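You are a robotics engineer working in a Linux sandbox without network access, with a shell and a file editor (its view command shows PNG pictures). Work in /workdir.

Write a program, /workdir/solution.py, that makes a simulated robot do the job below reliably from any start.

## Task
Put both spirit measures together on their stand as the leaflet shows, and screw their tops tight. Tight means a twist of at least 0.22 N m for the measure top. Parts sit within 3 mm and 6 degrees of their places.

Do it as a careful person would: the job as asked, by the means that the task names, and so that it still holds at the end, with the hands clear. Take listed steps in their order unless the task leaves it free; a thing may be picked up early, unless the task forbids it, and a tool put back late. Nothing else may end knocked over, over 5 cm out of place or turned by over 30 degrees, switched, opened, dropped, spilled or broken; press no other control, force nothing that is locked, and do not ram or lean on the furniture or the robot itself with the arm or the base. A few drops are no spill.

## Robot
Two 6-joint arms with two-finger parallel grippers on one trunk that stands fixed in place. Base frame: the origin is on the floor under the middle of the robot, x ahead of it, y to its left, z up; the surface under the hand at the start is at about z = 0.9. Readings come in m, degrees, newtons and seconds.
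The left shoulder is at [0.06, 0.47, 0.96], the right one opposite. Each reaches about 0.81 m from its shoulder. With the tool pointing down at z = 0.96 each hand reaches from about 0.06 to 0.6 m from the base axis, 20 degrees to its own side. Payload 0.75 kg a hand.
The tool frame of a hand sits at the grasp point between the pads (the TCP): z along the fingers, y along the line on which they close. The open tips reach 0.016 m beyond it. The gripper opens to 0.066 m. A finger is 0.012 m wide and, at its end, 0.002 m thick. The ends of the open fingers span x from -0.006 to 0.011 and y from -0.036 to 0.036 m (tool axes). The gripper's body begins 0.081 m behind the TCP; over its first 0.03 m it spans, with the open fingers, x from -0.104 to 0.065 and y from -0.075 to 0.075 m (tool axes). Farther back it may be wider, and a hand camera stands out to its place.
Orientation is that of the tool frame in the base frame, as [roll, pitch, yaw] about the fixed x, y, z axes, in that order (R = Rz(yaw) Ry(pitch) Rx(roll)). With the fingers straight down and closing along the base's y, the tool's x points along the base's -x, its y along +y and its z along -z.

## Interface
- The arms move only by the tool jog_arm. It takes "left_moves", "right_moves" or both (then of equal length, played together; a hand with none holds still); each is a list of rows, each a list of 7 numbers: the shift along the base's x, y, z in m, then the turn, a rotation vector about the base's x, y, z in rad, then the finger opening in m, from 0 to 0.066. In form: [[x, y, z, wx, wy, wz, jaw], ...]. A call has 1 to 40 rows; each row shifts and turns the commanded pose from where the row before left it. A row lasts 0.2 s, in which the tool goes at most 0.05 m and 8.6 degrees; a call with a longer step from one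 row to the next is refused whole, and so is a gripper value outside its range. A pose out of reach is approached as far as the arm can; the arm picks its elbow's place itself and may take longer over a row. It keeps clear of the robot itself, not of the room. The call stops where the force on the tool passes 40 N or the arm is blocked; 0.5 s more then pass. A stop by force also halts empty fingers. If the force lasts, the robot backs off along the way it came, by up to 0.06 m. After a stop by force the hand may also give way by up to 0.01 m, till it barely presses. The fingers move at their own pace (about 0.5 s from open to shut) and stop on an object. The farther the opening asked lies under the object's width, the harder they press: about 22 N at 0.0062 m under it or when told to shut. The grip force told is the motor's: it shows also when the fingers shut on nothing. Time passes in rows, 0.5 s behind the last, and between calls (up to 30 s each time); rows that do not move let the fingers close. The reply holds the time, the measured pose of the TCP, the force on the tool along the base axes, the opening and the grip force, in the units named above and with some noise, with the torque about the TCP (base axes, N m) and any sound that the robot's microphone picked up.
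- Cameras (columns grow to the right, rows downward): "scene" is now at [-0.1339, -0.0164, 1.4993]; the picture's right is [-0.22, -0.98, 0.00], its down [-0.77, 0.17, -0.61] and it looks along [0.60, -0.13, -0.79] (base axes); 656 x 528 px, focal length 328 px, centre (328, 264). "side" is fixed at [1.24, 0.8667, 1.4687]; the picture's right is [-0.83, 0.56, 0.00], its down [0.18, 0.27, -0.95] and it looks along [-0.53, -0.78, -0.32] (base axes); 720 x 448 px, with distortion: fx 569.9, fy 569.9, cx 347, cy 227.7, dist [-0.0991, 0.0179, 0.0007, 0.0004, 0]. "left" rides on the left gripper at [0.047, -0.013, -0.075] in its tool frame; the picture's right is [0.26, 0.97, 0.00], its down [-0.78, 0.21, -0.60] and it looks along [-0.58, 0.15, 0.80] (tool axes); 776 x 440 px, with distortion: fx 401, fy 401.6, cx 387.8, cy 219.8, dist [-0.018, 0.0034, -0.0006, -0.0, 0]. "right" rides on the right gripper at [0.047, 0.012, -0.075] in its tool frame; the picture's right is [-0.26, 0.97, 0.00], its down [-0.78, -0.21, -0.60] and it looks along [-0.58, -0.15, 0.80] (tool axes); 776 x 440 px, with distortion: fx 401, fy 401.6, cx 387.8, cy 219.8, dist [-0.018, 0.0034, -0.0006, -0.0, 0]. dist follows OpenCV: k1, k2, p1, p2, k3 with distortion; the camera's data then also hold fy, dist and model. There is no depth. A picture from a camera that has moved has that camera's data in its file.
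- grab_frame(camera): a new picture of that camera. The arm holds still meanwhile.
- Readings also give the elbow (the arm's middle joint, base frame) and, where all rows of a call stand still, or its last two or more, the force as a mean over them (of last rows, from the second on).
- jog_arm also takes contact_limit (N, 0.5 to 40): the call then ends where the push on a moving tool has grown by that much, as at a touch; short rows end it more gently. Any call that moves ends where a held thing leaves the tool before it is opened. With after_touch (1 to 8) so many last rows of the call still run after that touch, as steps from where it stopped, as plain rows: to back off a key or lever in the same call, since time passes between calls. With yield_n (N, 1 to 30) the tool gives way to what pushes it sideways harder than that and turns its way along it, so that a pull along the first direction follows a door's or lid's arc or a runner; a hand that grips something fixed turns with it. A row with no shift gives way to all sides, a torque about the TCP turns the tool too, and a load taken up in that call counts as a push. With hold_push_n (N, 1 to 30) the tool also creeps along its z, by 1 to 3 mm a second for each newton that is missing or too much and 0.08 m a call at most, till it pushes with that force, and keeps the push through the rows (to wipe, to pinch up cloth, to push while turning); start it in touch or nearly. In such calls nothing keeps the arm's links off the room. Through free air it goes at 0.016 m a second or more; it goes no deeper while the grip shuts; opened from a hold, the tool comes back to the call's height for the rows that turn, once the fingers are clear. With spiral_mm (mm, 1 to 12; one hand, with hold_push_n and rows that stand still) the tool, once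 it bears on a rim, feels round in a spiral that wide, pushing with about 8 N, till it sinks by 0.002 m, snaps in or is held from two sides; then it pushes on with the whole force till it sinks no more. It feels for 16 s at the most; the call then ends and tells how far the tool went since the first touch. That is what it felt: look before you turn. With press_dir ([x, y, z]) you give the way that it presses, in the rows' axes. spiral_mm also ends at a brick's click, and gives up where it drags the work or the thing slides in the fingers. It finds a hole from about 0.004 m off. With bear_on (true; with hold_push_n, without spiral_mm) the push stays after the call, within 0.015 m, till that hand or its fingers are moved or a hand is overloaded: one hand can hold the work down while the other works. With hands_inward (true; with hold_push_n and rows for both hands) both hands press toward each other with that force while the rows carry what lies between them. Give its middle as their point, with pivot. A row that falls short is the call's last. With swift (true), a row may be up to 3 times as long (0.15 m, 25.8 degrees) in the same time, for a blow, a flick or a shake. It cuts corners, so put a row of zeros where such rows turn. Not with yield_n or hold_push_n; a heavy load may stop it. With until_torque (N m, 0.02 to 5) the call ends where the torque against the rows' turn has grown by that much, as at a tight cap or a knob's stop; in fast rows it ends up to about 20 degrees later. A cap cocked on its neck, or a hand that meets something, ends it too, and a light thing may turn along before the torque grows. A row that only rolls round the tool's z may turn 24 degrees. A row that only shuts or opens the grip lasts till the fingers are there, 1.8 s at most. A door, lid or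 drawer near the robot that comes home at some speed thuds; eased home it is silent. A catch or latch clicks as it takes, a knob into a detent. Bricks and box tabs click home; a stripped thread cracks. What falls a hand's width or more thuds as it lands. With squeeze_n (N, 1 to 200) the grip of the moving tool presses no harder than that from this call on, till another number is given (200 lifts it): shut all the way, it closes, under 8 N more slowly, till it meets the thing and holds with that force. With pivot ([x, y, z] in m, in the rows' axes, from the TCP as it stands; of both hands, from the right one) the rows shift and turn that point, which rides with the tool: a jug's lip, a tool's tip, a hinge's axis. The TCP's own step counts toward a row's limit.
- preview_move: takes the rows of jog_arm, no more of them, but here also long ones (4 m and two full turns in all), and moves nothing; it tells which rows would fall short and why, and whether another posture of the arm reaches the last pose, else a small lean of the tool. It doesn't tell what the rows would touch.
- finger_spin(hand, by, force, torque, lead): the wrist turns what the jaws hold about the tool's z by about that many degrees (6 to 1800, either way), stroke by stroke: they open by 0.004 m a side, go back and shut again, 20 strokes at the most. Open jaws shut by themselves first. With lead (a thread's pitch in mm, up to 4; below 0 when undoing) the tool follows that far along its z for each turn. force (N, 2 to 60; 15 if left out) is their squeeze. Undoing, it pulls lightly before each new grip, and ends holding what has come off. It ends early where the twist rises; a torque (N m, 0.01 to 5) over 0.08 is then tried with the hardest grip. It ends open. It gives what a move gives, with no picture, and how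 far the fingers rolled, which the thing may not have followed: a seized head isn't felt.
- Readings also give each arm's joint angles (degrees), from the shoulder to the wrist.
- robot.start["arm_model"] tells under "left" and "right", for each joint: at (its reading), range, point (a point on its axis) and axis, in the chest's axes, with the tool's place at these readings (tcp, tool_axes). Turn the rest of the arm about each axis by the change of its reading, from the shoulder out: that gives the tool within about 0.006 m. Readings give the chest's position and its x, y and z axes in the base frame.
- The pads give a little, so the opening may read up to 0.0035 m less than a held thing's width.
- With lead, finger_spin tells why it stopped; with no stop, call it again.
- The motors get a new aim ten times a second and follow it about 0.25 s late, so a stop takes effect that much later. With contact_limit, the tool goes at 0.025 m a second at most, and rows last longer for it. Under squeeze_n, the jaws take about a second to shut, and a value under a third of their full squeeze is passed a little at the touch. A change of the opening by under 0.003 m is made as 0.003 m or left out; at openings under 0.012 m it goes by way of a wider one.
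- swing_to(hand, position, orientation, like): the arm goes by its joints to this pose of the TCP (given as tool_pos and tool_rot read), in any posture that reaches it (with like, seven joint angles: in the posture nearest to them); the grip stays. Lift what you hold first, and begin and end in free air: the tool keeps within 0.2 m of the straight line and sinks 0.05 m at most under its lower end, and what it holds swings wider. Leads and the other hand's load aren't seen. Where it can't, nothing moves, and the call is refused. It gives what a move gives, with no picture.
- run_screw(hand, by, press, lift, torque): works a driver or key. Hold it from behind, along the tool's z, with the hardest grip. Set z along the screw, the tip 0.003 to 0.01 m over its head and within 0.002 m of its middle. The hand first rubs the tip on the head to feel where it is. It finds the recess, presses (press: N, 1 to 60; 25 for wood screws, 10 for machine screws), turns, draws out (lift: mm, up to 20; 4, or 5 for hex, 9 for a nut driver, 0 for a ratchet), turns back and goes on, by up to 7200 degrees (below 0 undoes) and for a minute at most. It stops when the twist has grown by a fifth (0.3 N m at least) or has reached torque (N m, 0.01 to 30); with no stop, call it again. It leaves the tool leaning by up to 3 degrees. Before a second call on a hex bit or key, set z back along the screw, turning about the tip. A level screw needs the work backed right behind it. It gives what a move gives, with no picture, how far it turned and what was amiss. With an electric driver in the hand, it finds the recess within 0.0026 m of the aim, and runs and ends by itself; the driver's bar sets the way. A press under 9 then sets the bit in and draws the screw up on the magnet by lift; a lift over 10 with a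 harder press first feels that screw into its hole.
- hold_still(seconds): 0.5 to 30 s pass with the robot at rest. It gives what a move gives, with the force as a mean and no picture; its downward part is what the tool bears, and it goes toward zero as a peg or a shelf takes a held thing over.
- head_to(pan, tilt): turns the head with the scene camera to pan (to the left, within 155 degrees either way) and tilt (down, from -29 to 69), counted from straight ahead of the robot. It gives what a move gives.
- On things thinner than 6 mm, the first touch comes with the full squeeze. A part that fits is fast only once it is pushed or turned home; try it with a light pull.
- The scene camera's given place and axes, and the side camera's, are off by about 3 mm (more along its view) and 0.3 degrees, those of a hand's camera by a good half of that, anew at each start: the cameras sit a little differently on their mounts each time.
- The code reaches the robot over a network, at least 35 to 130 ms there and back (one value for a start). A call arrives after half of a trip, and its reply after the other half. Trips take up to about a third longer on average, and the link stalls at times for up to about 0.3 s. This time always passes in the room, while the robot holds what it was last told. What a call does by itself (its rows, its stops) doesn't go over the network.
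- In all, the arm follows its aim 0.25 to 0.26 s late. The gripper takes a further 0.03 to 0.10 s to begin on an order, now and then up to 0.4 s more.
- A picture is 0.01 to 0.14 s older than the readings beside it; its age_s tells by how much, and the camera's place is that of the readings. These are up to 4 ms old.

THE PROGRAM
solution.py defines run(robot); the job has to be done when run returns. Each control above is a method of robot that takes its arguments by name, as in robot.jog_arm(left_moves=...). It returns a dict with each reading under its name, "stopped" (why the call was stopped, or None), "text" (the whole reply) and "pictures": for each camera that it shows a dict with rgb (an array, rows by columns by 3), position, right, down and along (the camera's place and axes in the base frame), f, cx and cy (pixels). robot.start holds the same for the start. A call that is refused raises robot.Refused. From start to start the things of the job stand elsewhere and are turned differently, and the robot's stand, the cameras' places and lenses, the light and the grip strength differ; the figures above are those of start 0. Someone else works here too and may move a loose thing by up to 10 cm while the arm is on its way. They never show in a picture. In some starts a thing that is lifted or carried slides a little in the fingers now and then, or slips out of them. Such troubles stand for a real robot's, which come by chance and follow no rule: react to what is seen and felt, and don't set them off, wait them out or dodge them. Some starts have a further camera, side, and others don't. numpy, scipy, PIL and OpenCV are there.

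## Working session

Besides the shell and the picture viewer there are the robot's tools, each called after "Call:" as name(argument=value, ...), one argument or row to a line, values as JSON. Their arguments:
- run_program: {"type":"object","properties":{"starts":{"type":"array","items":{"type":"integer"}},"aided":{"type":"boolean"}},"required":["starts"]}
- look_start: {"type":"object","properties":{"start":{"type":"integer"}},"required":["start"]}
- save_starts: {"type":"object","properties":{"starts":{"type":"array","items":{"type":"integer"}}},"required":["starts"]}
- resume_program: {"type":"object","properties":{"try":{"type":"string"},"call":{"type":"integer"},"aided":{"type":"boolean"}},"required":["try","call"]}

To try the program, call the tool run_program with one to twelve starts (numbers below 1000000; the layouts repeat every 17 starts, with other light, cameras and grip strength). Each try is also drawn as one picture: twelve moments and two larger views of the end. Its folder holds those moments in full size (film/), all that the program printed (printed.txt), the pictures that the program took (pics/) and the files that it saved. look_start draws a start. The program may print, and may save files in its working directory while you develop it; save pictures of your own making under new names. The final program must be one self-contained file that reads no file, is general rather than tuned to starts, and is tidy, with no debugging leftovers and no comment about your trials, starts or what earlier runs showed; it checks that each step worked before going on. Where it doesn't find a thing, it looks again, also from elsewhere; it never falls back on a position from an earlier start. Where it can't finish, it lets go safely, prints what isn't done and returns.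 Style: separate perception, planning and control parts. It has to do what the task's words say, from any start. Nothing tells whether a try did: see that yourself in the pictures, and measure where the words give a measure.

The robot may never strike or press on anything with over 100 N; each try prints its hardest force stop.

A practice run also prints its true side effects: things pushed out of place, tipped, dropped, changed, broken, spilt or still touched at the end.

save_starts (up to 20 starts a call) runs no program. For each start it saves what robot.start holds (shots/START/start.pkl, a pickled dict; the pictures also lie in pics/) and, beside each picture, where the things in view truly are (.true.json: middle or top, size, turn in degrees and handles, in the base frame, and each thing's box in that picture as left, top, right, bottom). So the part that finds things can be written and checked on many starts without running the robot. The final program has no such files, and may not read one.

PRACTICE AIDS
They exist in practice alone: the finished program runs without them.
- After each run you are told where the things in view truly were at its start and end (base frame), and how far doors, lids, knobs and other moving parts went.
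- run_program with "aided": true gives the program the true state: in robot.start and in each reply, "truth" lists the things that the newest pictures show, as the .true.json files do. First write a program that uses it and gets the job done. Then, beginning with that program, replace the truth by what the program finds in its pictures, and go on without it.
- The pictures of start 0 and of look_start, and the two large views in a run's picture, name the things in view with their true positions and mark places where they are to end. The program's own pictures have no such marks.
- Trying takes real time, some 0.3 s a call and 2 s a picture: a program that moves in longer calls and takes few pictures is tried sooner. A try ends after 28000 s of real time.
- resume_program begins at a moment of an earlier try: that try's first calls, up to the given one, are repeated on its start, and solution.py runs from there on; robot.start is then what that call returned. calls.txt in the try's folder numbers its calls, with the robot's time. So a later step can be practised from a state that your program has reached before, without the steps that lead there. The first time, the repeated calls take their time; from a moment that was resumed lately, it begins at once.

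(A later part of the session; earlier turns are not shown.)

```bash
cd /workdir; cat src/e_plan.py
```

```text
# ======================================================================================
# Planning
# ======================================================================================

REACH = 0.585                   # from shoulder to wrist, with the elbow still a little bent
SKIM = 0.998                    # height of the TCP at which the fingers clear the loose parts
CRUISE = 1.11                   # the same for the stand
JOINT_LIMITS = np.array([(-100, 100), (-40, 78), (0, 160), (-120, 120), (12, 120), (-165, 165)]) * DEG
TILTS = np.array([0, 10, 20, 30, 35]) * DEG
YAWS = np.array([0, 15, -15, 30, -30, 45, -45, 60, -60, 75, -75, 90, -90, 110, -110]) * DEG
TWISTS = np.array([0, 18, -18, 36, -36]) * DEG     # of the fingers against a bar's wings
SLACK = 3 * MM                  # by how much margins may shrink once a part is in the fingers
DRAG_REACH = 0.655              # from the shoulder to a rod by which the stand can be drawn


def stretch_of(hand, tools):
    return length(tools[..., :3, 3] - WRIST_TO_TCP * tools[..., :3, 2] - SHOULDER[hand])


def elbow_in(hand, joints):
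    """Whether the elbow keeps from swinging out to the side of the robot, where a wall may be."""
    behind = 0.3 * np.sin(11.3 * DEG - joints[..., 1]) + 0.03
    return np.maximum(behind, 0) * np.sin(joints[..., 0]) * -np.sign(SHOULDER[hand][1]) < 0.11


def reachable(hand, tools, slack=0.0):
    joints, give = inverse_kinematics(SHOULDER[hand], tools), 15 * max(slack, 0)
    within = ((joints > JOINT_LIMITS[:, 0] - give) & (joints < JOINT_LIMITS[:, 1] + give)).all(-1)
    return (stretch_of(hand, tools) <= REACH + 2 * slack) & within & elbow_in(hand, joints)


def bearing(hand, point):
    return np.arctan2(point[1] - SHOULDER[hand][1], point[0] - SHOULDER[hand][0])


def stance_of(hand, tool):
    """A pose as bearing, distance and height from the shoulder, yaw against the bearing, and tilt."""
    x, y, z = tool[:3, 3]
    yaw, course = np.arctan2(-tool[0, 1], tool[1, 1]), bearing(hand, (x, y))
    tilt = np.arctan2(tool[0, 2] * np.cos(yaw) + tool[1, 2] * np.sin(yaw), -tool[2, 2])
    return np.array([course, length(tool[:2, 3] - SHOULDER[hand][:2]), z, wrap(yaw - course), tilt])


def tool_of(hand, stance):
    course, distance, z, yaw, tilt = stance
    x, y = SHOULDER[hand][:2] + distance * np.array([np.cos(course), np.sin(course)])
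    return pose((x, y, z), pointing(course + yaw, tilt))


def drawn_in(hand, stance):
    """The stance, moved towards the shoulder or away from it as far as is needed to reach it."""
    _, distance, z, yaw, tilt = stance
    rise = z + WRIST_TO_TCP * np.cos(tilt) - SHOULDER[hand][2]
    lean = WRIST_TO_TCP * np.sin(tilt)
    farthest = lean * np.cos(yaw) + np.sqrt((REACH + 0.005) ** 2 - rise ** 2 - (lean * np.sin(yaw)) ** 2)
    stance = np.r_[stance[0], min(distance, farthest), stance[2:]]
    while stance[1] < farthest and not elbow_in(hand, inverse_kinematics(SHOULDER[hand], tool_of(hand, stance))):
        stance[1] += 0.005
    return stance


def arch(hand, start, goal, height):
    """Poses that lead up from the start, across at a height and down to the goal."""
    first, last = stance_of(hand, start), stance_of(hand, goal)
    high = [drawn_in(hand, np.r_[end[:2], max(end[2], height), end[3:]]) for end in (first, last)]
    poses = []
    for a, b in zip([first] + high, high + [last]):
        scale = np.array([0.025 / max(a[1], b[1]), 0.025, 0.02, 7 * DEG, 5 * DEG])
        count = int(np.ceil(length((b - a) / scale) - 0.1))
        poses += [tool_of(hand, drawn_in(hand, a + (b - a) * min((k + 1) / count, 1)))
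                  for k in range(count and count + 1)]
    return poses[:-1] + [goal]


def between(start, end, step=0.02):
    """Poses along the straight line from one pose to another, both included."""
    change = difference(start, end)
    count = int(max(length(change[:3]) / step, length(change[3:]) / (5 * DEG))) + 1
    return [nudged(start, change * k / count) for k in range(count + 1)]


def swivel(hand, start, goal):
    """Poses between two that lie close together, with the wrist rolling the way that its joint allows."""
    first, last = stance_of(hand, start), stance_of(hand, goal)
    return [tool_of(hand, stance) for stance in np.linspace(first, last, int(abs(last - first)[3] / (8 * DEG)) + 2)[1:]]


def parking(hand):
    return tool_of(hand, (0, 0.2, 1.15, 0, 0))


def vantage(point, yaw, tilt, height, angle=22 * DEG):
    """The pose, at a given height, from which the camera sees a point at an angle off the fingers' line."""
    rotation = pointing(yaw, tilt)
    lens = rotation @ LENS
    ahead = (height + lens[2] - point[2]) * np.tan(tilt + angle)
    return pose((*(point[:2] - lens[:2] - ahead * np.array([np.cos(yaw), np.sin(yaw)])), height), rotation)


def grasp_of(kind, tilt, twist=0.0):
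    """The tool's pose in the frame of a part that it grips."""
    rotation = pointing(twist, tilt)
    pad = PAD * (kind is not TOP, 1, 1)     # a top has to sit on the axis about which the wrist rolls
    height = kind.grip[0] * MM + (kind is not RING) * 3 * MM * np.sin(tilt)
    return pose(np.array([0, 0, height]) - rotation @ pad, rotation)


def tilts_for(kind):
    return TILTS[:1] if kind is TOP else TILTS


def opening_for(kind):
    return min(kind.width + 0.022, FULL_OPENING)


@dataclass
class Pick:
    hand: str
    thing: Thing
    grasp: np.ndarray           # the tool's pose in the thing's frame
    spin: float                 # turn of that frame about its axis, for round things
    hover: np.ndarray = None    # the tool's pose for a last look at the thing
    cost: float = 0.0

    @property
    def frame(self):
        return self.thing.frame @ pose(rotation=turn(2, self.spin))

    @property
    def style(self):
        """What is the same for all picks that leave the thing sitting in a hand in the same way."""
        return self.hand, self.grasp.round(4).tobytes()


@dataclass
class Mounting:
    spin: float                 # turn of the part against the stand
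    release: float              # height of the part at which it is let go
    hover: np.ndarray           # the tool's pose for a last look at part and stand
    cost: float


@dataclass
class Haul:
    places: list                # that the stand goes through
    rod: Rod                    # by which it is moved first
    shift: np.ndarray           # of that rod

    def sweep(self, margin=0.0):
        """Points that cover the table over which the stand slides."""
        plan = np.stack(np.meshgrid(np.linspace(-1, 1, 15) * (0.095 + margin),
                                    np.linspace(-1, 1, 7) * (0.035 + margin), [0]), -1).reshape(-1, 3)
        return np.vstack([apply(on_table(place), plan)[:, :2] for place in self.places[::-2]])


class Planner:
    """Chooses poses and paths that are within reach and touch nothing."""

    def __init__(self, bench):
        self.bench = bench
        self.unrest = 0         # grows with setbacks, so that other ways are tried
        self.chance = np.random.default_rng(0)

    def strain(self, hand, tool):
        """A cost for poses with the wrist twisted or the arm stretched."""
        return (0.5 * abs(stance_of(hand, tool)[3]) + max(stretch_of(hand, tool) - 0.55, 0) / 0.04
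                + 0.3 * self.unrest * self.chance.random())

    def clearance(self, hand, tools, solids, points, load=()):
        """The least distance of the forearm, a load and solids that ride with the tool from points and the room."""
        least = 0.05
        for tool in tools:
            near = points[length(points - tool[:3, 3]) < 0.33]
            joints = inverse_kinematics(SHOULDER[hand], tool)
            wrist = tool[:3, 3] - WRIST_TO_TCP * tool[:3, 2]
            forearm = (turn(2, joints[0]) @ turn(1, joints[1] + joints[2]))[:, 2]
            beside = near - wrist - np.clip((near - wrist) @ forearm, -FOREARM, 0)[:, None] * forearm
            local = apply(inverse(tool), near)
            gaps = [solid.distance(local) for solid in solids] + [length(beside) - FOREARM_RADIUS]
            if load:
                kind, held = load
                gaps += [solid.distance(apply(inverse(held), local)) for solid in kind.shape]
            body = apply(tool, np.vstack([box.corners for box in GRIPPER_BODY]))
            gaps += [body[:, 2] - TABLE, self.bench.span + 0.012 - np.abs(body[:, 1])]
            least = min(gap.min(initial=least) for gap in gaps)
        return least

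    def obstacles(self, *but):
        """Points on all things on the table, leaving out some loose things or rods with their parts."""
        bench = self.bench
        if bench.stand is None:
            return np.zeros((0, 3))
        own = [STAND.shape[0].skin(8 * MM)] + [self.stack_skin(rod) for rod in RODS if rod not in but]
        points = [apply(bench.stand.frame, np.vstack(own))]
        points += [apply(thing.frame, thing.kind.skin) for thing in bench.loose
                   if thing not in but and not (thing.rod and thing.rod in but)]
        return np.vstack(points + [apply(on_table(place), RAILS) for place in bench.holders])

    def stack_skin(self, rod):
        return np.vstack([skin(rod.shape, 4 * MM)]
                         + [kind.skin + rod.at(rod.seats[kind]) for kind in self.bench.stacks[rod]])

    def route(self, hand, start, goal, opening, load=()):
        """The lowest arch from one pose to another that keeps well clear of everything."""
        solids, points = fingers(opening) + GRIPPER_BODY, self.obstacles()
        needed = min(0.018, self.clearance(hand, [start, goal], solids, points, load) - 0.002)
        routes = []
        for height in (0, SKIM + 0.015, 1.06, CRUISE, CRUISE + 0.03):
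            poses = arch(hand, start, goal, height)
            routes.append((self.clearance(hand, poses, solids, points, load), poses))
            if routes[-1][0] >= needed:
                return poses
        return max(routes, key=lambda route: route[0])[1]

    def hover(self, hand, point, radius, yaws, tilt, heights, load=(), angle=22 * DEG):
        """The first pose, over the given yaws and heights, with a free view of what lies within a radius of a point."""
        solids, points = fingers(FULL_OPENING) + GRIPPER_BODY, self.obstacles()
        others = cKDTree(points[length(points[:, :2] - point[:2]) > radius])
        for share, yaw, height in itertools.product((1, 0.5, 0), yaws, heights):
            tool = vantage(point, yaw, share * tilt, height, angle)
            if (reachable(hand, tool) and others.query(np.linspace(point, apply(tool, LENS), 30))[0].min() > 0.012
                    and self.clearance(hand, [tool], solids, points, load) > 0.012):
                return tool
        return None

    def lookouts(self, point, radius, hand=None, heights=(CRUISE,)):
        """Hands and their poses from which a point and its surroundings are seen, from several sides."""
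        hands = sorted(HANDS, key=lambda other: length(point - SHOULDER[other]) - (other == hand))
        for hand, yaw in itertools.product(hands, np.roll(YAWS[[0, 3, 4, 7, 8]], self.unrest)):
            tool = self.hover(hand, point, radius, [bearing(hand, point) + yaw], 20 * DEG, heights, angle=27 * DEG)
            if tool is not None:
                yield hand, tool

    def first_looks(self, hand):
        """Poses from which a hand sees the stand (the first two) and its own side of the table."""
        side, stand = np.sign(SHOULDER[hand][1]), self.bench.stand.place
        looks = [(stand[:2] - back * np.array([np.cos(yaw), np.sin(yaw)]), yaw, tilt) for yaw, back, tilt in
                 ((-50 * DEG * side, 0.13, 15 * DEG), (-5 * DEG * side, 0.12, 10 * DEG))]
        looks += [((stand[0] - back, y * side), 0.0, 15 * DEG)
                  for back, y in ((0.22, 0.17), (0.06, 0.2), (0.06, 0.5), (0.22, 0.5))]
        tools = [pose((*spot, CRUISE), pointing(yaw, tilt)) for spot, yaw, tilt in looks]
        return [tool_of(hand, drawn_in(hand, stance_of(hand, tool))) for tool in tools]

    def picks(self, thing, tilts=TILTS, hands=HANDS):
        """The ways of picking a thing up, the easiest first."""
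        kind, frame = thing.kind, thing.frame
        points, options = self.obstacles(thing), []
        points = points[points[:, 2] > frame[2, 3] + MM]
        solids = fingers(opening_for(kind)) + GRIPPER_BODY
        for hand, tilt in itertools.product(hands, tilts):
            if kind.period:
                turns = itertools.product((0, np.pi), TWISTS)
            elif thing.on_rails:
                along = min(self.bench.holders, key=thing.distance)[2] - heading(frame)
                turns = [(along, 0.0), (along + np.pi, 0.0)]    # the fingers close in between the rails
            else:
                turns = [(bearing(hand, frame[:3, 3]) + offset - heading(frame), 0.0) for offset in YAWS]
            for spin, twist in turns:
                pick = Pick(hand, thing, grasp_of(kind, tilt, twist), spin)
                tool = pick.frame @ pick.grasp
                tools = np.array(between(tool, raised(tool, max(kind.height + LEAD_IN, thing.lift)), 0.03))
                if reachable(hand, tools).all():
                    pick.cost = self.strain(hand, tool) + abs(tilt - 12 * DEG)
                    options.append((pick, tools, heading(pick.frame) + twist, tilt))
        for pick, tools, yaw, tilt in sorted(options, key=lambda option: option[0].cost):
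            if self.clearance(pick.hand, tools, solids, points) > 0.006:
                middle = apply(frame, (0, 0, kind.height / 2))
                yaws = np.r_[yaw, bearing(pick.hand, middle) + YAWS[[0, 3, 4, 7, 8]]]
                radius = 0.035 if thing.on_rails or thing.rod else kind.radius + 2 * MM
                pick.hover = self.hover(pick.hand, middle, radius, yaws, tilt, (SKIM, 1.05, CRUISE))
                if pick.hover is not None:
                    yield pick

    def can_pick(self, thing, hands=HANDS):
        return next(self.picks(thing, hands=hands), None) is not None

    def over_rod(self, rod, height, spin):
        """The frame of a part that is centred on a rod."""
        return self.bench.stand.frame @ pose(rod.at(height), turn(2, spin))

    def mounting(self, hand, kind, held, rod, slack=0.0):
        """The easiest way of lowering a held part onto a rod, or None."""
        stand, grasp, best = self.bench.stand.frame, inverse(held), None
        others, own = self.obstacles(rod), apply(stand, self.stack_skin(rod))
        others = others[others[:, 2] > TABLE + 0.023]
        solids = fingers(kind.width + 0.012) + GRIPPER_BODY
        facing = bearing(hand, apply(stand, rod.at(0))) - heading(stand) - np.arctan2(-grasp[0, 1], grasp[1, 1])
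        for spin in (0.0, np.pi) if kind.period else facing + YAWS:
            high = self.over_rod(rod, rod.summit(kind) + LEAD_IN, spin) @ grasp
            cost = self.strain(hand, high)
            if best and cost > best.cost or not reachable(hand, high, slack):
                continue
            for release in rod.seats[kind] + np.arange(0, (10 if kind is SPRING else 7) * MM + slack, 3 * MM):
                low = self.over_rod(rod, release, spin) @ grasp
                if self.clearance(hand, [low], GRIPPER_BODY, own) > 2 * MM:
                    break
            else:
                continue
            cost += (release - rod.seats[kind]) / 0.02
            tools = np.array(between(low, high, 0.03))
            if best and cost > best.cost or not reachable(hand, tools, slack).all():
                continue
            if self.clearance(hand, tools, solids, others) > 0.007 - slack:
                course, _, height, yaw, tilt = stance_of(hand, high)
                hover = self.hover(hand, apply(stand, rod.at(0.022)), 0.16, (course + yaw, course), tilt,
                                   (height, height + 0.03), (kind, held))
                best = best if hover is None else Mounting(spin, release, hover, cost)
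        return best

    def mounting_as_held(self, hand, kind, held, rod):
        return self.mounting(hand, kind, held, rod) or self.mounting(hand, kind, held, rod, SLACK)

    def mounters(self, kind, rod):
        """The hands that could put a part of this kind on a rod."""
        grasps = [grasp_of(kind, tilt, twist) for tilt in tilts_for(kind) for twist in TWISTS[:5 if kind.period else 1]]
        return [hand for hand in HANDS if any(self.mounting(hand, kind, inverse(grasp), rod) for grasp in grasps)]

    def direct(self, thing, rod):
        """The easiest pick from which a thing can go straight onto its rod, or None."""
        mountings, best, lowest = {}, None, np.inf
        for pick in self.picks(thing, tilts_for(thing.kind)):
            if pick.cost > lowest:
                break
            if pick.style not in mountings:
                mountings[pick.style] = self.mounting(pick.hand, thing.kind, inverse(pick.grasp), rod)
            mounting = mountings[pick.style]
            if mounting and pick.cost + mounting.cost < lowest:
                best, lowest = pick, pick.cost + mounting.cost
        return best

    def spots(self, thing, hand, avoid):
        """Bare places with room for a thing, well spread; those that are roomy and near a hand first."""
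        bench, spots = self.bench, []
        taken = np.vstack([self.obstacles(thing)[:, :2], *avoid])
        room = cKDTree(taken).query(bench.bare)[0] - thing.kind.width / 2
        inland = cKDTree(bench.unknown).query(bench.bare)[0] - thing.kind.radius
        fits = (room > 0.022) & (inland > 0.005)
        far = np.maximum(length(bench.bare - SHOULDER[hand][:2]), 0.42)
        cost = (3 * far + length(bench.bare - thing.place[:2]) - 5 * np.minimum(room, 0.05)
                - 6 * np.minimum(inland, 0.025) + 0.25 * (length(bench.bare - self.meeting_place()) < 0.09))
        for spot in bench.bare[fits][np.argsort(cost[fits])]:
            if all(length(spot - other) > 0.025 for other in spots):
                spots.append(spot)
        return spots

    def meeting_place(self):
        """The point of the table that both hands reach best."""
        inland = self.bench.bare[cKDTree(self.bench.unknown).query(self.bench.bare)[0] > 0.035]
        return inland[np.max([length(inland - SHOULDER[hand][:2]) for hand in HANDS], 0).argmin()]

    def can_set_down(self, hand, kind, held, frame, points, slack=0.0):
        tool, solids = frame @ inverse(held), fingers(kind.width + 0.014) + GRIPPER_BODY
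        tools = np.array(between(tool, raised(tool, 0.06), 0.03))
        return (reachable(hand, tools, slack).all()
                and self.clearance(hand, tools, solids, points, (kind, held)) > 0.01 - slack)

    def settings_down(self, hand, kind, held, spot, points):
        """The frames in which a held part can be set down on a spot, the easiest first."""
        grasp = inverse(held)
        for spin in bearing(hand, spot) - np.arctan2(-grasp[0, 1], grasp[1, 1]) + YAWS[[0, 3, 4, 7, 8]]:
            if self.can_set_down(hand, kind, held, on_table((*spot, spin)), points):
                yield on_table((*spot, spin))

    def setting_down(self, hand, kind, held, wanted=None):
        """The wanted frame if a held part can be set down in it, or else some other one, or None."""
        points = self.obstacles()
        if wanted is not None and self.can_set_down(hand, kind, held, wanted, points, SLACK):
            return wanted
        thing = Thing(kind, self.bench.stand.place if wanted is None else place_of(wanted), UPRIGHT)
        return next((frame for spot in self.spots(thing, hand, ())
                     for frame in self.settings_down(hand, kind, held, spot, points)), None)

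    def ferry(self, thing, hand, useful, avoid=()):
        """A pick, and a frame towards a hand in which the thing is of use; None if there are none."""
        picks, points, kind = {}, self.obstacles(thing), thing.kind
        for pick in self.picks(thing):
            picks.setdefault(pick.style, pick)

        def moves(spot):
            return ((pick, frame) for pick in picks.values()
                    for frame in self.settings_down(pick.hand, kind, inverse(pick.grasp), spot, points))

        options = (move for spot in self.spots(thing, hand, avoid)
                   for move in itertools.islice(moves(spot), 5 if kind.period else 1))
        for pick, frame in itertools.islice(options, 100 if kind.period else 30):
            with self.bench.supposing(thing, place_of(frame)):
                if useful(thing):
                    return pick, frame
        return None

    def search_points(self, near, views):
        """Points of the table to be searched: first those near some places that the views have not covered."""
        bench = self.bench
        depths = [thing.place[0] for thing in bench.loose + [bench.stand]]
        xs = np.arange(max(np.mean(depths) - 0.18, 0.2), np.mean(depths) + 0.26, 0.03)
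        ys = np.arange(-bench.span - 0.12, bench.span + 0.12, 0.03)
        points = np.stack(np.meshgrid(xs, ys, [TABLE]), -1).reshape(-1, 3)
        points = points[STAND.shape[0].distance(apply(inverse(bench.stand.frame), points)) > 0.01]
        covered = np.any([bench.covers(view, points) for view in views], 0)
        return points[np.argsort(cKDTree(near).query(points[:, :2])[0] + 0.15 * covered)]

    def far_rod(self, hand):
        return max(RODS, key=lambda rod: length(apply(self.bench.stand.frame, rod.at(0)) - SHOULDER[hand]))

    def main_hand(self):
        """The hand on whose side most of the parts lie."""
        return HANDS[int(np.mean([thing.place[1] for thing in self.bench.loose] or [0]) < 0)]

    def within_reach(self, hand, place, margin=0.0):
        """Whether a hand could screw the tops onto a stand at this place."""
        tips = apply(on_table(place), [rod.at(rod.tip + LEAD_IN) for rod in RODS])
        tools = pose(tips, turn(2, bearing(hand, place))) @ grasp_of(TOP, 0.0)
        return reachable(hand, tools, -margin / 2).all()

    def in_the_way(self, haul):
        swept = cKDTree(haul.sweep())
        return [thing for thing in self.bench.loose if not thing.rod
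                and swept.query(apply(thing.frame, thing.kind.skin)[:, :2])[0].min() < 0.02]

    def haul(self, hand):
        """The easiest way of sliding the stand into a hand's reach, or None.

        The near rod is drawn along a straight line. While the hand cannot get at that rod,
        the stand is first pushed lengthwise by its far one.
        """
        bench, options, shoulder = self.bench, [], SHOULDER[hand][:2]
        far = self.far_rod(hand)
        near = next(rod for rod in RODS if rod is not far)
        back, front = (apply(bench.stand.frame, rod.at(0))[:2] for rod in (far, near))
        pushes = np.arange(30)[:, None] * 0.01 * (front - back) / length(front - back)
        push = pushes[np.argmax(length(front + pushes - shoulder) < DRAG_REACH)]
        way_in, unknown = trail(bench.stand.place, far, push), cKDTree(bench.unknown)
        for course in bearing(hand, front + push) + np.pi + np.arange(-80, 81, 4) * DEG:
            step = 0.01 * np.array([np.cos(course), np.sin(course)])
            places = trail(way_in[-1], near, 40 * step)
            steps = next((k for k, place in enumerate(places) if self.within_reach(hand, place, 0.015)), None)
            if steps:
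                first = (far, push * (1 + 0.01 / length(push))) if push.any() else (near, steps * step)
                haul = Haul(way_in + places[1:steps + 1], *first)
                swept = haul.sweep()
                strays = (unknown.query(swept)[0] < 0.008).sum() / 3
                strays += sum((length(swept - place[:2]) < 0.055).sum() for place in bench.holders)
                swing = abs(wrap(haul.places[-1][2] - np.pi / 2, np.pi))
                options.append((strays + len(self.in_the_way(haul)) + 2 * swing + 0.15 * steps, haul))
        return min(options, key=lambda option: option[0])[1] if options else None

    def pull(self, rod, shift):
        """How to draw a rod along, or some of the way: the hand, its way in to the grip, and the shift."""
        bench, options = self.bench, []
        here, tilt = apply(bench.stand.frame, rod.at(0)), TILTS[-1]
        grasp = shifted(grasp_of(STAND, tilt), (0, 0, 10 * MM) if bench.stacks[rod] else (4 * MM, 0, 0))
        course = np.arctan2(shift[1], shift[0])
        for share, hand, offset in itertools.product((1, 0.5), HANDS, YAWS[:13]):
            move, yaw = np.r_[shift, 0] * share * min(1, 0.12 / length(shift)), bearing(hand, here) + offset
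            tool = pose(here, turn(2, yaw)) @ grasp
            back = shifted(tool, -0.05 * turn(2, yaw)[:, 0])
            way_in = [raised(back, 0.05), back] + between(back, tool)
            way_out = between(tool, shifted(tool, move)) + [shifted(step, move) for step in way_in]
            if reachable(hand, np.array(way_in + way_out)).all():
                slippery = abs(np.cos(course - yaw))        # along the fingers, the rod is held by friction alone
                options.append((self.strain(hand, tool) + 1.5 * slippery - 2 * share, hand, way_in, way_out, move))
        solids = fingers(0.03) + GRIPPER_BODY
        own, others, loose = apply(bench.stand.frame, self.stack_skin(rod)), self.obstacles(rod), self.obstacles(*RODS)
        for _, hand, way_in, way_out, move in sorted(options, key=lambda option: option[0]):
            if (self.clearance(hand, way_in, solids, others) > 0.004
                    and self.clearance(hand, way_in, GRIPPER_BODY, own) > 0.006
                    and self.clearance(hand, way_out, solids, loose) > 0.006):
                return hand, way_in, move
        return None
```

```bash
cd /workdir; cat src/d_world.py src/d_world2.py src/b_models.py
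```

```text
def on_table(place):
    place = np.asarray(place, float)
    return pose(place * (1, 1, 0) + (0, 0, TABLE), turn(2, place[..., 2]))


def place_of(frame):
    return np.r_[frame[:2, 3], heading(frame)]


def trail(place, rod, shift):
    """The places that the stand goes through when one rod is drawn along: it swings round like a trailer."""
    point, yaw, places = apply(on_table(place), rod.at(0))[:2], place[2], [place]
    count = int(np.ceil(length(shift) / 0.01))
    for _ in range(count):
        point = point + shift / count
        yaw += np.sign(rod.offset) * (shift / count) @ turn(2, yaw)[:2, 1] / 0.147
        places.append(np.r_[point - rod.offset * turn(2, yaw)[:2, 0], yaw])
    return places


def told_pose(reply, hand):
    rotation = Rotation.from_euler("xyz", reply[hand + "_tool_rot"], degrees=True)
    return pose(reply[hand + "_tool_pos"], rotation.as_matrix())


@dataclass(eq=False)
class Thing:
    """Something that stands on the table."""
    kind: Kind
    place: np.ndarray           # x, y and heading
    rest: np.ndarray            # its frame as seen from that place
    rod: Rod = None             # the rod on which it has got stuck, if any

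    @property
    def oriented(self):
        """Whether its heading shows."""
        return bool(self.kind.period) or abs(self.rest[2, 2]) < 0.99

    @property
    def on_rails(self):
        return self.rest is ON_RAILS

    @property
    def lift(self):
        """How far it has to be raised before it may be moved sideways."""
        return self.rod.summit(self.kind) + LEAD_IN - self.rest[2, 3] if self.rod else 0.035

    def distance(self, point):
        return length(self.place[:2] - point[:2])

    @property
    def frame(self):
        return on_table(self.place) @ self.rest


@dataclass
class Sighting:
    hand: str
    joints: np.ndarray
    thing: Thing                # None for the hand's own fingers
    frame: np.ndarray
    evidence: np.ndarray


class Rig:
    """Learns how the arms truly stand from what their cameras see.

    Each arm has 15 unknowns: six joint offsets, the shift of its shoulder, and the nudge of its
    camera on the hand. They are solved for together with the places of all things sighted.
    """

    SPREAD = np.r_[[0.02, 0.007, 0.007, 0.05, 0.025, 0.03], [4 * MM] * 3, [2 * MM] * 3, [0.004] * 3]
    FLOOR = np.diag(np.r_[[0.15 * MM] * 3, [0.002] * 3] ** 2)

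    def __init__(self, start):
        self.mount = {hand: inverse(told_pose(start, hand)) @ View(start["pictures"][hand]).told
                      for hand in HANDS}
        self.errors = {hand: np.zeros(15) for hand in HANDS}
        self.sightings = []

    def true_tool(self, hand, joints):
        errors = self.errors[hand]
        return forward_kinematics(SHOULDER[hand] + errors[6:9], joints + errors[:6])

    def joints_for(self, hand, tool):
        errors = self.errors[hand]
        return inverse_kinematics(SHOULDER[hand] + errors[6:9], tool) - errors[:6]

    def camera_on_hand(self, hand):
        return nudged(self.mount[hand], self.errors[hand][9:])

    def joints_of(self, view):
        return inverse_kinematics(SHOULDER[view.hand], view.told @ inverse(self.mount[view.hand]))

    def camera(self, view):
        if view.hand is None:
            return view.told
        return self.true_tool(view.hand, self.joints_of(view)) @ self.camera_on_hand(view.hand)

    def record(self, view, thing, fit):
        root = fit.evidence[:, :6]
        damping = np.linalg.cholesky(np.eye(6) + root @ self.FLOOR @ root.T)
        self.sightings.append(Sighting(view.hand, self.joints_of(view), thing, fit.frame,
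                                       np.linalg.solve(damping, fit.evidence)))

    def forget(self, thing):
        self.sightings = [s for s in self.sightings if s.thing is not thing]

    def _misfit(self, errors, places):
        """For each sighting, with its own row of unknowns: six residuals in standard deviations."""
        seen = self.sightings
        shoulders = np.array([SHOULDER[s.hand] for s in seen]) + errors[:, 6:9]
        tools = forward_kinematics(shoulders, np.array([s.joints for s in seen]) + errors[:, :6])
        cameras = tools @ nudged(np.array([self.mount[s.hand] for s in seen]), errors[:, 9:])
        frames = on_table(places) @ np.array([s.thing.rest if s.thing else np.eye(4) for s in seen])
        frames = np.where(np.array([s.thing is None for s in seen])[:, None, None], tools, frames)
        steps = difference(np.array([s.frame for s in seen]), inverse(cameras) @ frames)
        evidence = np.array([s.evidence for s in seen])
        return np.einsum("nij,nj->ni", evidence[..., :6], steps) - evidence[..., 6]

    def adjust(self, rounds=4):
        """Robust least squares over all sightings; returns how badly each of them fits."""
        things = list(dict.fromkeys(s.thing for s in self.sightings))
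        values = np.concatenate([self.errors[hand] for hand in HANDS]
                                + [thing.place if thing else np.zeros(3) for thing in things])
        columns = np.array([np.r_[15 * HANDS.index(s.hand) + np.arange(15),
                                  30 + 3 * things.index(s.thing) + np.arange(3)] for s in self.sightings])
        freedom = [(0.1, 0.1, 0.2 if thing and thing.oriented else 1e-6) for thing in things]
        stiffness = np.concatenate([self.SPREAD, self.SPREAD] + freedom) ** -2.0
        for tolerance in np.geomspace(3.0 ** (rounds - 2), 3, rounds):
            own = values[columns]
            misfit = self._misfit(own[:, :15], own[:, 15:])
            slopes = np.zeros((len(own), 6, len(values)))
            for k, probe in enumerate(np.eye(18) * 1e-6):
                changed = self._misfit(own[:, :15] + probe[:15], own[:, 15:] + probe[15:])
                slopes[np.arange(len(own)), :, columns[:, k]] = (changed - misfit) / 1e-6
            weights = 1 / np.sqrt(1 + (length(misfit) / tolerance) ** 2)
            slopes = (slopes * weights[:, None, None]).reshape(-1, len(values))
            pull = slopes.T @ (misfit * weights[:, None]).ravel()
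            pull[:30] += stiffness[:30] * values[:30]
            values = values - np.linalg.solve(slopes.T @ slopes + np.diag(stiffness), pull)
        self.errors = dict(zip(HANDS, values[:30].reshape(2, 15)))
        for thing, place in zip(things, values[30:].reshape(-1, 3)):
            if thing:
                thing.place = place
        return length(self._misfit(values[columns][:, :15], values[columns][:, 15:]))


class Bench:
    """What is known about the table: the stand, the parts on its rods, and the loose parts."""

    def __init__(self, rig):
        self.rig = rig
        self.stand = None
        self.loose = []
        self.stacks = {rod: [] for rod in RODS}
        self.holders = []       # places of the rails on which the seal rings are laid out
        self.bare = None        # points where the table may be used
        self.unknown = None     # points where it may not
        self.span = 0.605       # how far to either side the room is known to be free

    @contextmanager
    def supposing(self, thing, place):
        """Lets a thing stand upright at another place for a while."""
        before = thing.place, thing.rest
        thing.place, thing.rest = place, UPRIGHT
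        try:
            yield
        finally:
            thing.place, thing.rest = before

    def seen_from(self, view, frame):
        return inverse(self.rig.camera(view)) @ frame

    def assembly(self):
        """The shape of the stand with the parts on its rods, but for the clear ones."""
        return STAND.shape + [solid for rod in RODS for kind in self.stacks[rod] if kind is not rod.chamber
                              for solid in moved(kind.shape, rod.at(rod.seats[kind]))]

    def behind_stand(self, view):
        """The view, with the stand and its parts counted among what blocks it."""
        return view.behind(self.assembly(), self.seen_from(view, self.stand.frame))

    def behind_others(self, view, thing):
        """The view, with the stand and the neighbours of a thing counted among what blocks it."""
        view = self.behind_stand(view)
        for other in self.loose:
            if other is not thing and other.distance(thing.place) < 0.12:
                view = view.behind(other.kind.envelope, self.seen_from(view, other.frame))
        return view

    def of_kind(self, kind):
        return [thing for thing in self.loose if thing.kind is kind]

    def missing(self, kind):
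        return kind.count - len(self.of_kind(kind)) - sum(kind in stack for stack in self.stacks.values())

    # ---- the stand

    def find_stand(self, view):
        """Searches the table for the stand; one that was known keeps facing the same way."""
        finds = search_table(view, self.rig.camera(view), STAND, UPRIGHT, (0.2, -0.4), (0.75, 0.4), keep=3)
        if not finds or finds[0][0] < (0.45 if self.stand else 0.7):
            return False
        place = finds[0][1].place
        if self.stand:
            place[2] = self.stand.place[2] + wrap(place[2] - self.stand.place[2], np.pi)
        self.stand = Thing(STAND, place, UPRIGHT)
        return True

    def learn_fingers(self, view):
        """Sights the hand's own fingers, which tells how the camera sits on it."""
        frame = inverse(self.rig.camera_on_hand(view.hand))
        fit = locate(view.unblocked(), [FingerTips(view.opening)], frame, doubt_of(frame, 2 * MM, 0.004))
        if fit.support > 0.7:
            self.rig.record(view, None, fit)
            self.rig.adjust()

    def learn_arm(self, view):
        """Sights the stand with an arm whose errors may still be large."""
        frame = self.seen_from(view, self.stand.frame)
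        swing = np.vstack([np.cross(np.eye(3), frame[:3, 3] + (0, 0, 0.08)).T, np.eye(3)])
        known = any(s.hand == view.hand and s.thing for s in self.rig.sightings)
        doubt = swing @ swing.T * (0.02 if known else 0.035) ** 2 + doubt_of(frame, 0.005, 0.003, 0.02)
        fit = locate(view, STAND.shape, frame, doubt, trials=12000)
        if fit.support > 0.6:
            self.rig.record(view, self.stand, fit)
            self.rig.adjust(6)
        return fit.support > 0.6

    def face_stand(self, views):
        """Settles which of the rods is the tall one; tells whether the stand had to be turned round."""
        tip = [Tube(SHORT_ROD.tip / MM + 3, TALL_ROD.tip / MM, 3)]
        lead = 0
        for view in views:
            for side in (1, -1):
                frame = self.seen_from(view, self.stand.frame @ pose((side * TALL_ROD.offset, 0, 0)))
                fit = fit_shape(view, tip, frame, doubt_of(frame, 0.5 * MM, 0.005), (4, 3, 2))
                lead += side * (fit.support - 0.4) * (fit.share > 0.6)
        self.stand.place[2] += np.pi * (lead < 0)
        return lead < 0

    def fit_stand(self, view, shift, spin):
        frame = self.seen_from(view, self.stand.frame)
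        doubt = doubt_of(frame, (shift, shift, 0.7 * MM), 0.2 * DEG, spin)
        return locate(view, self.assembly(), frame, doubt, trials=int(400 * shift / MM), starts=2 + (shift > 3 * MM))

    def rods_moved(self, view, fit):
        """By how much a fit has the rods away from where they were thought to be."""
        rods = [rod.at(0.1) for rod in RODS]
        return length((apply(self.rig.camera(view) @ fit.frame, rods) - apply(self.stand.frame, rods))[:, :2]).max()

    def track_stand(self, view):
        """Sights the stand near its known place; tells whether it is there."""
        fit = self.fit_stand(view, 1.5 * MM, 0.7 * DEG)
        if fit.support < 0.6:
            fit = max(fit, self.fit_stand(view, 10 * MM, 7 * DEG), key=lambda fit: fit.support)
        if fit.support < 0.5 or fit.share < 0.4:
            return False
        if self.rods_moved(view, fit) > 1.5 * MM:
            self.stand = Thing(STAND, place_of(self.rig.camera(view) @ fit.frame), UPRIGHT)
        self.rig.record(view, self.stand, fit)
        self.rig.adjust(3)
        return True

    def stand_in_place(self, view):
        """Whether a picture that shows only some of the stand agrees with its known place."""
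        fit = self.fit_stand(view, 1.5 * MM, 0.7 * DEG)
        return fit.share < 0.1 or fit.support > 0.3 and self.rods_moved(view, fit) < 6 * MM

    def dragged(self, rod, shift):
        self.stand = Thing(STAND, trail(self.stand.place, rod, shift)[-1], UPRIGHT)

    def sight_mounted(self, view, kind, rod):
        """Fits a part on its rod, seated or not: its merit, and its frame as seen from its seat."""
        seat = self.seen_from(view, self.stand.frame @ pose(rod.at(rod.seats[kind])))
        view, spin = self.behind_stand(view), 6 * DEG if kind.period else 0.01 * DEG
        tilt = 10 * DEG if kind is RING else 3 * DEG
        fit = locate(view, kind.shape, seat, doubt_of(seat, (0.7 * MM, 0.7 * MM, 2 * MM), 1.5 * DEG, spin), 800, 2)
        for lift in sorted({min(max(rim - rod.seats[kind], 0), 0.03) for rim in rod.rims(kind)} | {6 * MM}):
            doubt = doubt_of(seat, (1.5 * MM, 1.5 * MM, 4 * MM), tilt, 3 * spin)
            high = locate(view, kind.shape, seat @ pose((0, 0, lift)), doubt, 2000, 2)
            fit = high if high.support > fit.support + 0.08 and high.share > 0.3 else fit
        return fit.support / kind.contrast * (fit.share > 0.3), inverse(seat) @ fit.frame

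    def note_stuck(self, kind, rod, frame):
        """Counts a part that is on its rod, but not on its seat, among the loose ones."""
        frame = self.stand.frame @ pose(rod.at(rod.seats[kind])) @ frame
        self.loose.append(Thing(kind, place_of(frame), pose((0, 0, frame[2, 3] - TABLE)), rod))

    # ---- parts in the hand

    def sight_held(self, view, kind, held):
        """A held part's frame in the tool's axes as the picture has it."""
        camera = self.rig.camera_on_hand(view.hand)
        frame, axes = inverse(camera) @ held, inverse(camera)
        fits = []
        for shift, tilt in ((0.7 * MM, 1.2 * DEG), (3 * MM, 6 * DEG)):
            doubt = doubt_of(axes, (shift, 0.3 * MM, shift), (0.4 * DEG, tilt), 0.4 * DEG)
            doubt += doubt_of(frame, 0, 0, 2 * tilt * bool(kind.period))
            fits.append(locate(view, kind.gripped, frame, doubt, trials=1500, starts=2))
        steady, slid = fits
        return camera @ (slid if slid.support > steady.support + 0.08 else steady).frame

    # ---- loose parts

    def sight(self, view, thing, spread=3 * MM):
        """Fits a loose thing near its known place; returns the merit and the fit."""
        spin = 4 * DEG if thing.oriented else 0.01 * DEG
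        doubt = doubt_of(self.seen_from(view, pose()), (spread, spread, 1.5 * MM), 0.5 * DEG, spin)
        fit = locate(view, thing.kind.shape, self.seen_from(view, thing.frame), doubt, trials=500, starts=1)
        return merit_of(view, thing, fit), fit

    def seen_in_place(self, view, thing):
        """The fit of a thing whose outline shows at its known place, better than a lookalike's; or None."""
        view = self.behind_others(view, thing)
        rivals = [Thing(kind, thing.place, thing.rest) for kind in lookalikes(thing.kind)]
        fit, *others = [self.sight(view, guess)[1] for guess in [thing] + rivals]
        needed = max([0.6] + [other.support / rival.kind.contrast - 0.15 for rival, other in zip(rivals, others)])
        return fit if fit.support > needed * thing.kind.contrast and fit.share > 0.3 else None

    def confirm(self, view, thing):
        """Sights a thing from close by; if it is not there, it is struck off."""
        fit = self.seen_in_place(view, thing)
        if fit is None:
            self.loose.remove(thing)
            return False
        if thing.distance((self.rig.camera(view) @ fit.frame @ inverse(thing.rest))[:3, 3]) > 2 * MM:
            self.rig.forget(thing)
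        if not thing.rod:
            self.rig.record(view, thing, fit)
            self.rig.adjust(3)
        return True

    def review(self, view, point):
        """Looks for parts that have been moved into the surroundings of a point; tells whether there are any."""
        camera, free, changed = self.rig.camera(view), self.behind_stand(view), False
        for thing in [thing for thing in self.loose if thing.distance(point) < 0.2 and not thing.rod]:
            low = np.maximum(point[:2] - 0.1, thing.place[:2] - 0.11)
            high = np.minimum(point[:2] + 0.1, thing.place[:2] + 0.11)
            for merit, found in search_table(free, camera, thing.kind, thing.rest, low, high, keep=3):
                strange = all(other.distance(found.place) > 0.015 for other in self.loose)
                if merit > 0.8 and strange and not self.seen_in_place(view, thing):
                    self.rig.forget(thing)
                    thing.place, changed = found.place, True
        return changed

    def discover(self, views, low, high, needed=0.8):
        """Adds the missing parts that the views agree on; returns those that they leave in doubt."""
        views = [self.behind_stand(view) for view in views]
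        finds = [find for view in views for kind in PARTS if self.missing(kind) for rest in rests_of(kind)
                 for find in search_table(view, self.rig.camera(view), kind, rest, low, high) if find[0] > 0.55]
        looks = {}
        for _, thing in sorted(finds, key=lambda find: -find[0]):
            if not any(other.kind is thing.kind and other.rest is thing.rest and other.distance(thing.place) < 0.012
                       for other in looks):
                looks[thing] = []
        for view, thing in itertools.product(views, looks):
            frame = self.seen_from(view, thing.frame)
            if length(frame[:3, 3]) < 0.55 and view.shows(apply(frame, thing.kind.skin)).mean() > 0.5:
                looks[thing].append((view, *self.sight(view, thing)))
        ranked = sorted(looks, key=lambda thing: -rating(looks[thing]))
        for thing in ranked:
            if rating(looks[thing]) > needed and self.lacks(thing):
                self.loose.append(thing)
                for view, merit, fit in looks[thing]:
                    if merit > 0.7:
                        self.rig.record(view, thing, fit)
        self.rig.adjust(5)
        self.span = max([self.span] + [abs(thing.place[1]) + 0.065 for thing in self.loose])
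        self._note_holders()
        return [thing for thing in ranked if rating(looks[thing]) > 0.5 and self.lacks(thing)]

    def lacks(self, thing):
        """Whether such a part is missing, and its place is not taken."""
        room = min(thing.kind.radius, 0.02) - 0.005
        return self.missing(thing.kind) and all(other.distance(thing.place) > min(other.kind.radius, 0.02) + room
                                                for other in self.loose)

    def _note_holders(self):
        rings = [thing.place[:2] for thing in self.loose if thing.on_rails]
        along = self.holders[0][2] if self.holders else np.pi / 2
        if len(rings) == 2:
            self.holders, along = [], np.arctan2(*(rings[0] - rings[1])[::-1])
        self.holders += [np.r_[ring, along] for ring in rings
                         if all(length(ring - place[:2]) > 0.01 for place in self.holders)]

    def covers(self, view, points):
        """Which of some points of the table the view shows well enough to find a part there."""
        into, view = inverse(self.rig.camera(view)), self.behind_stand(view)
        corners = np.array([(1, 1, 0), (1, -1, 1), (-1, -1, 0), (-1, 1, 1)]) * 0.018
        return np.all([view.shows(apply(into, points + corner)) for corner in corners]
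                      + [length(apply(into, points)) < 0.42], 0)

    def chart(self, views):
        """Marks out the bare table among the parts."""
        known = np.vstack([apply(thing.frame, thing.kind.skin)[:, :2] for thing in self.loose + [self.stand]])
        grid = np.stack(np.meshgrid(np.arange(10, 85), np.arange(-85, 86)), -1).reshape(-1, 2) * 0.01
        middles = [thing.place[:2] for thing in self.loose] + list(apply(self.stand.frame, STAND.skin)[:, :2])
        sides = ConvexHull(middles).equations
        among = (grid @ sides[:, :2].T + sides[:, 2]).max(1) < 0.022
        plain = cKDTree(known).query(grid)[0] < 0.02
        for view in views:
            points = apply(inverse(self.rig.camera(view)), np.c_[grid, np.full(len(grid), TABLE)])
            tints = view.tints_at(points)
            plain |= view.shows(points) & (points[:, 2] > 0.05) & (tints[:, 0] > -0.5) & (length(tints[:, 1:]) < 0.06)
        self.bare, self.unknown = grid[among & plain], grid[~(among & plain)]


def seated(kind, frame):
    """Whether a part's frame, as seen from its seat, is low, level and straight enough."""
    askew = abs(wrap(heading(frame), kind.period)) if kind.period else 0
    return frame[2, 3] < 2.5 * MM and frame[2, 2] > np.cos(6 * DEG) and askew < 4 * DEG


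def rating(looks):
    """The mean merit of some looks at a thing, the near and free ones counting most."""
    merits = [merit for _, merit, _ in looks] + [0.4]
    return np.average(merits, weights=[fit.share * 0.3 / length(fit.frame[:3, 3]) for _, _, fit in looks] + [0.25])


def lookalikes(kind):
    return [other for other in PARTS if other is not kind and not other.period
            and length(np.subtract(other.colour, kind.colour) / kind.spread) < 3]


def rests_of(kind):
    return [ON_RAILS, UPRIGHT] if kind is RING else [UPRIGHT]


# ======================================================================================
# Models of the gripper, the parts and the stand
# ======================================================================================

FULL_OPENING = 0.066
PAD = np.array([3, 0, 10]) * MM         # middle of the pads, in the tool's axes
LENS = np.array([47, 0, -75]) * MM      # about where the hand's camera is
FINGER_CORNERS = [(-1.7, 0, 16), (7.9, 0, 16), (-1.7, 2.7, 16), (7.9, 2.7, 16), (-33, 4, -81),
                  (28, 4, -81), (-33, 43, -81), (28, 43, -81)]
CARRIAGE_CORNERS = [(-15, 12, -38), (20, 12, -38), (-15, 90, -38), (20, 90, -38),
                    (-15, 2, -81), (30, 2, -81), (-15, 90, -81), (30, 90, -81)]
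FINGER = {side: Hull(np.multiply(FINGER_CORNERS, (1, side, 1))) for side in (1, -1)}
CARRIAGE = {side: Hull(np.multiply(CARRIAGE_CORNERS, (1, side, 1))) for side in (1, -1)}
GRIPPER_BODY = [Box((-36, 40), (-75, 75), (-150, -81)), Box((-104, 0), (-45, 45), (-160, -104)),
                Box((30, 68), (-36, 36), (-120, -66)), Box((-45, 45), (-45, 45), (-245, -150))]
FOREARM_RADIUS = 0.04


def fingers(opening):
    return [FINGER[side].moved(np.array([0, side * opening / 2, 0])) for side in (1, -1)]


def blinkers(opening):
    """All that blocks the view of a hand's own camera."""
    return fingers(opening) + [CARRIAGE[side].moved(np.array([0, side * opening / 2, 0]))
                               for side in (1, -1)]


class FingerTips:
    """The edges of the open fingers that stand out in the hand's own picture."""

    CORNERS = np.array([(-16.36, 4.03, -26.1), (-1.66, -0.17, 15.87), (7.91, -0.17, 15.87),
                        (7.91, 2.56, 15.87), (16.73, 20.2, -26.1)]) * MM

    def __init__(self, opening):
        sides = [(self.CORNERS + (0, opening / 2, 0)) * (1, side, 1) for side in (1, -1)]
        self.lines = [corners[[i, i + 1]] for corners in sides for i in (0, 1, 3)]

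    def edges(self, eye, step):
        return along_lines(self.lines, step)

    def hides(self, points, eye):
        return np.zeros(len(points), bool)


@dataclass(eq=False)
class Kind:
    """A sort of part. Its frame is the middle of its underside, with z along its bore."""
    name: str
    shape: list
    grip: tuple                 # height and width at which it is gripped, in millimetres
    colour: tuple               # log brightness, redness and yellowness against the table
    spread: tuple               # how much these vary
    contrast: float = 0.75      # share of its outline that shows as edges
    count: int = 2
    period: float = 0.0         # turn after which it looks the same again; 0 if it is round
    squash: float = 1.0         # share of its width that is left of it in a grip

    def __post_init__(self):
        self.skin = skin(self.shape, 4 * MM)
        self.height = self.skin[:, 2].max()
        self.radius = length(self.skin[:, :2]).max()
        self.width = self.grip[1] * MM
        self.girth = 2 * max(solid.radius for solid in self.shape if isinstance(solid, Tube))
        self.gripped = self.shape if self.squash == 1 else [Oval(self.shape[0], self.squash)]
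        self.envelope = [Hull(self.skin * (1, self.squash, 1) / MM)]
        core = self.skin[length(self.skin[:, :2]) < (0.013 if self.period == np.pi else 0.033)]
        inward = (0.7, 0.7, 1) if self.height > 0.01 else 1
        self.probes = core[np.linspace(0, len(core) - 1, 14).astype(int)] * inward


BLACK = (-1.33, 0.025, 0.055), (0.22, 0.025, 0.035)
GLASSY = (-0.26, -0.07, -0.042), (0.12, 0.018, 0.022)
BAR = Kind("push bar", [Tube(0, 12.5, 12, bore=7.3), RoundedBox((8, 42.5), (-3.6, 3.6), (1.5, 9.5)),
                        RoundedBox((-42.5, -8), (-3.6, 3.6), (1.5, 9.5))], (8, 24), *BLACK, period=np.pi)
SPRING = Kind("spring", [Tube(0, 18, 8.9, bore=7)], (9, 18), (-0.48, -0.01, -0.01), (0.14, 0.015, 0.014), 0.7)
BODY = Kind("valve body", [Tube(0, 8.5, 13.5, 21.1, 3.4), Tube(8.5, 14, 21.1, bore=3.4),
                           Tube(14, 23, 16.4, bore=3.4), Tube(23, 26, 16.4, 14.5, 3.4)], (22.5, 32.8), *BLACK)
RING = Kind("seal ring", [Tube(0, 5, 21.2, bore=17)], (4, 42.4), (-0.97, 0.85, 0.5), (0.2, 0.22, 0.16), 0.85,
            squash=0.5)
PLUNGER = Kind("plunger", [Tube(0, 4.5, 10.8, bore=3.4), Tube(4.5, 20, 6.9, bore=3.4)], (16, 13.8),
               (-0.32, 0.0, 0.022), (0.14, 0.015, 0.014), 0.8)
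SHORT_CHAMBER = Kind("short chamber", [Tube(0, 42, 20.2, bore=16.7, clear=True)], (22, 40.4), *GLASSY, 0.55, 1)
TALL_CHAMBER = Kind("tall chamber", [Tube(0, 68, 20.2, bore=16.7, clear=True)], (30, 40.4), *GLASSY, 0.55, 1)
TOP = Kind("measure top", [Tube(0, 13, 22.2), Tube(13, 35.6, 6.9)], (9.5, 44.4), *BLACK)
CORK = Kind("cork collar", [Tube(0, 21, 12.4, 10.1, 7.2)], (9, 24), (-0.78, 0.23, 0.41), (0.18, 0.05, 0.08), 0.85)
PARTS = [BAR, SPRING, BODY, RING, PLUNGER, SHORT_CHAMBER, TALL_CHAMBER, TOP, CORK]
UPRIGHT, ON_RAILS = pose(), pose((0, 0, 13 * MM))      # how parts rest; the rings are laid out on rails
RAILS = skin([Box((-14, 14), (-27, 27), (0, 13))], 4 * MM)
SLEEVE_TOP, SPIGOT_TOP = 52 * MM, 79 * MM
LEAD_IN = 12 * MM               # by how much a part clears a rod before it is lowered onto it


@dataclass(eq=False)
class Rod:
    name: str
    offset: float               # from the middle of the stand, along its length
    tip: float                  # height of its end above the table
    chamber: Kind

    def __post_init__(self):
        lid = 72 * MM + self.chamber.height
        self.seats = {BAR: 22 * MM, SPRING: 34.5 * MM, BODY: 53 * MM, RING: 67 * MM, PLUNGER: SPIGOT_TOP,
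                      self.chamber: 72 * MM, TOP: lid, CORK: lid + 13 * MM}
        self.shape = moved([Tube(22, 52, 6.5), Tube(52, self.tip / MM - 0.3, 3)], self.at(0))

    def at(self, height):
        """A point on this rod, in the frame of the stand."""
        return np.array([self.offset, 0, height])

    def rims(self, kind):
        """The heights of the edges on which a part can catch on its way down."""
        if kind in (BAR, SPRING):
            return [self.tip, SLEEVE_TOP]
        if kind in (RING, self.chamber):
            return [SPIGOT_TOP]
        return [self.summit(kind)]

    def summit(self, kind):
        """The height over which a part has to be lifted."""
        return self.seats[TOP] + TOP.height if kind is CORK else self.tip


SHORT_ROD = Rod("25 ml", -52 * MM, 126 * MM, SHORT_CHAMBER)
TALL_ROD = Rod("50 ml", 52 * MM, 152 * MM, TALL_CHAMBER)
RODS = [SHORT_ROD, TALL_ROD]
STAND = Kind("measure stand", [Box((-94.8, 94.8), (-34.5, 34.5), (0, 21.8))] + SHORT_ROD.shape + TALL_ROD.shape,
             (38, 13), (-0.5, -0.03, -0.05), (0.6, 0.1, 0.1), count=1, period=2 * np.pi)
LEAFLET = [(kind, rod) for kind in PARTS for rod in RODS if kind in rod.seats]
```

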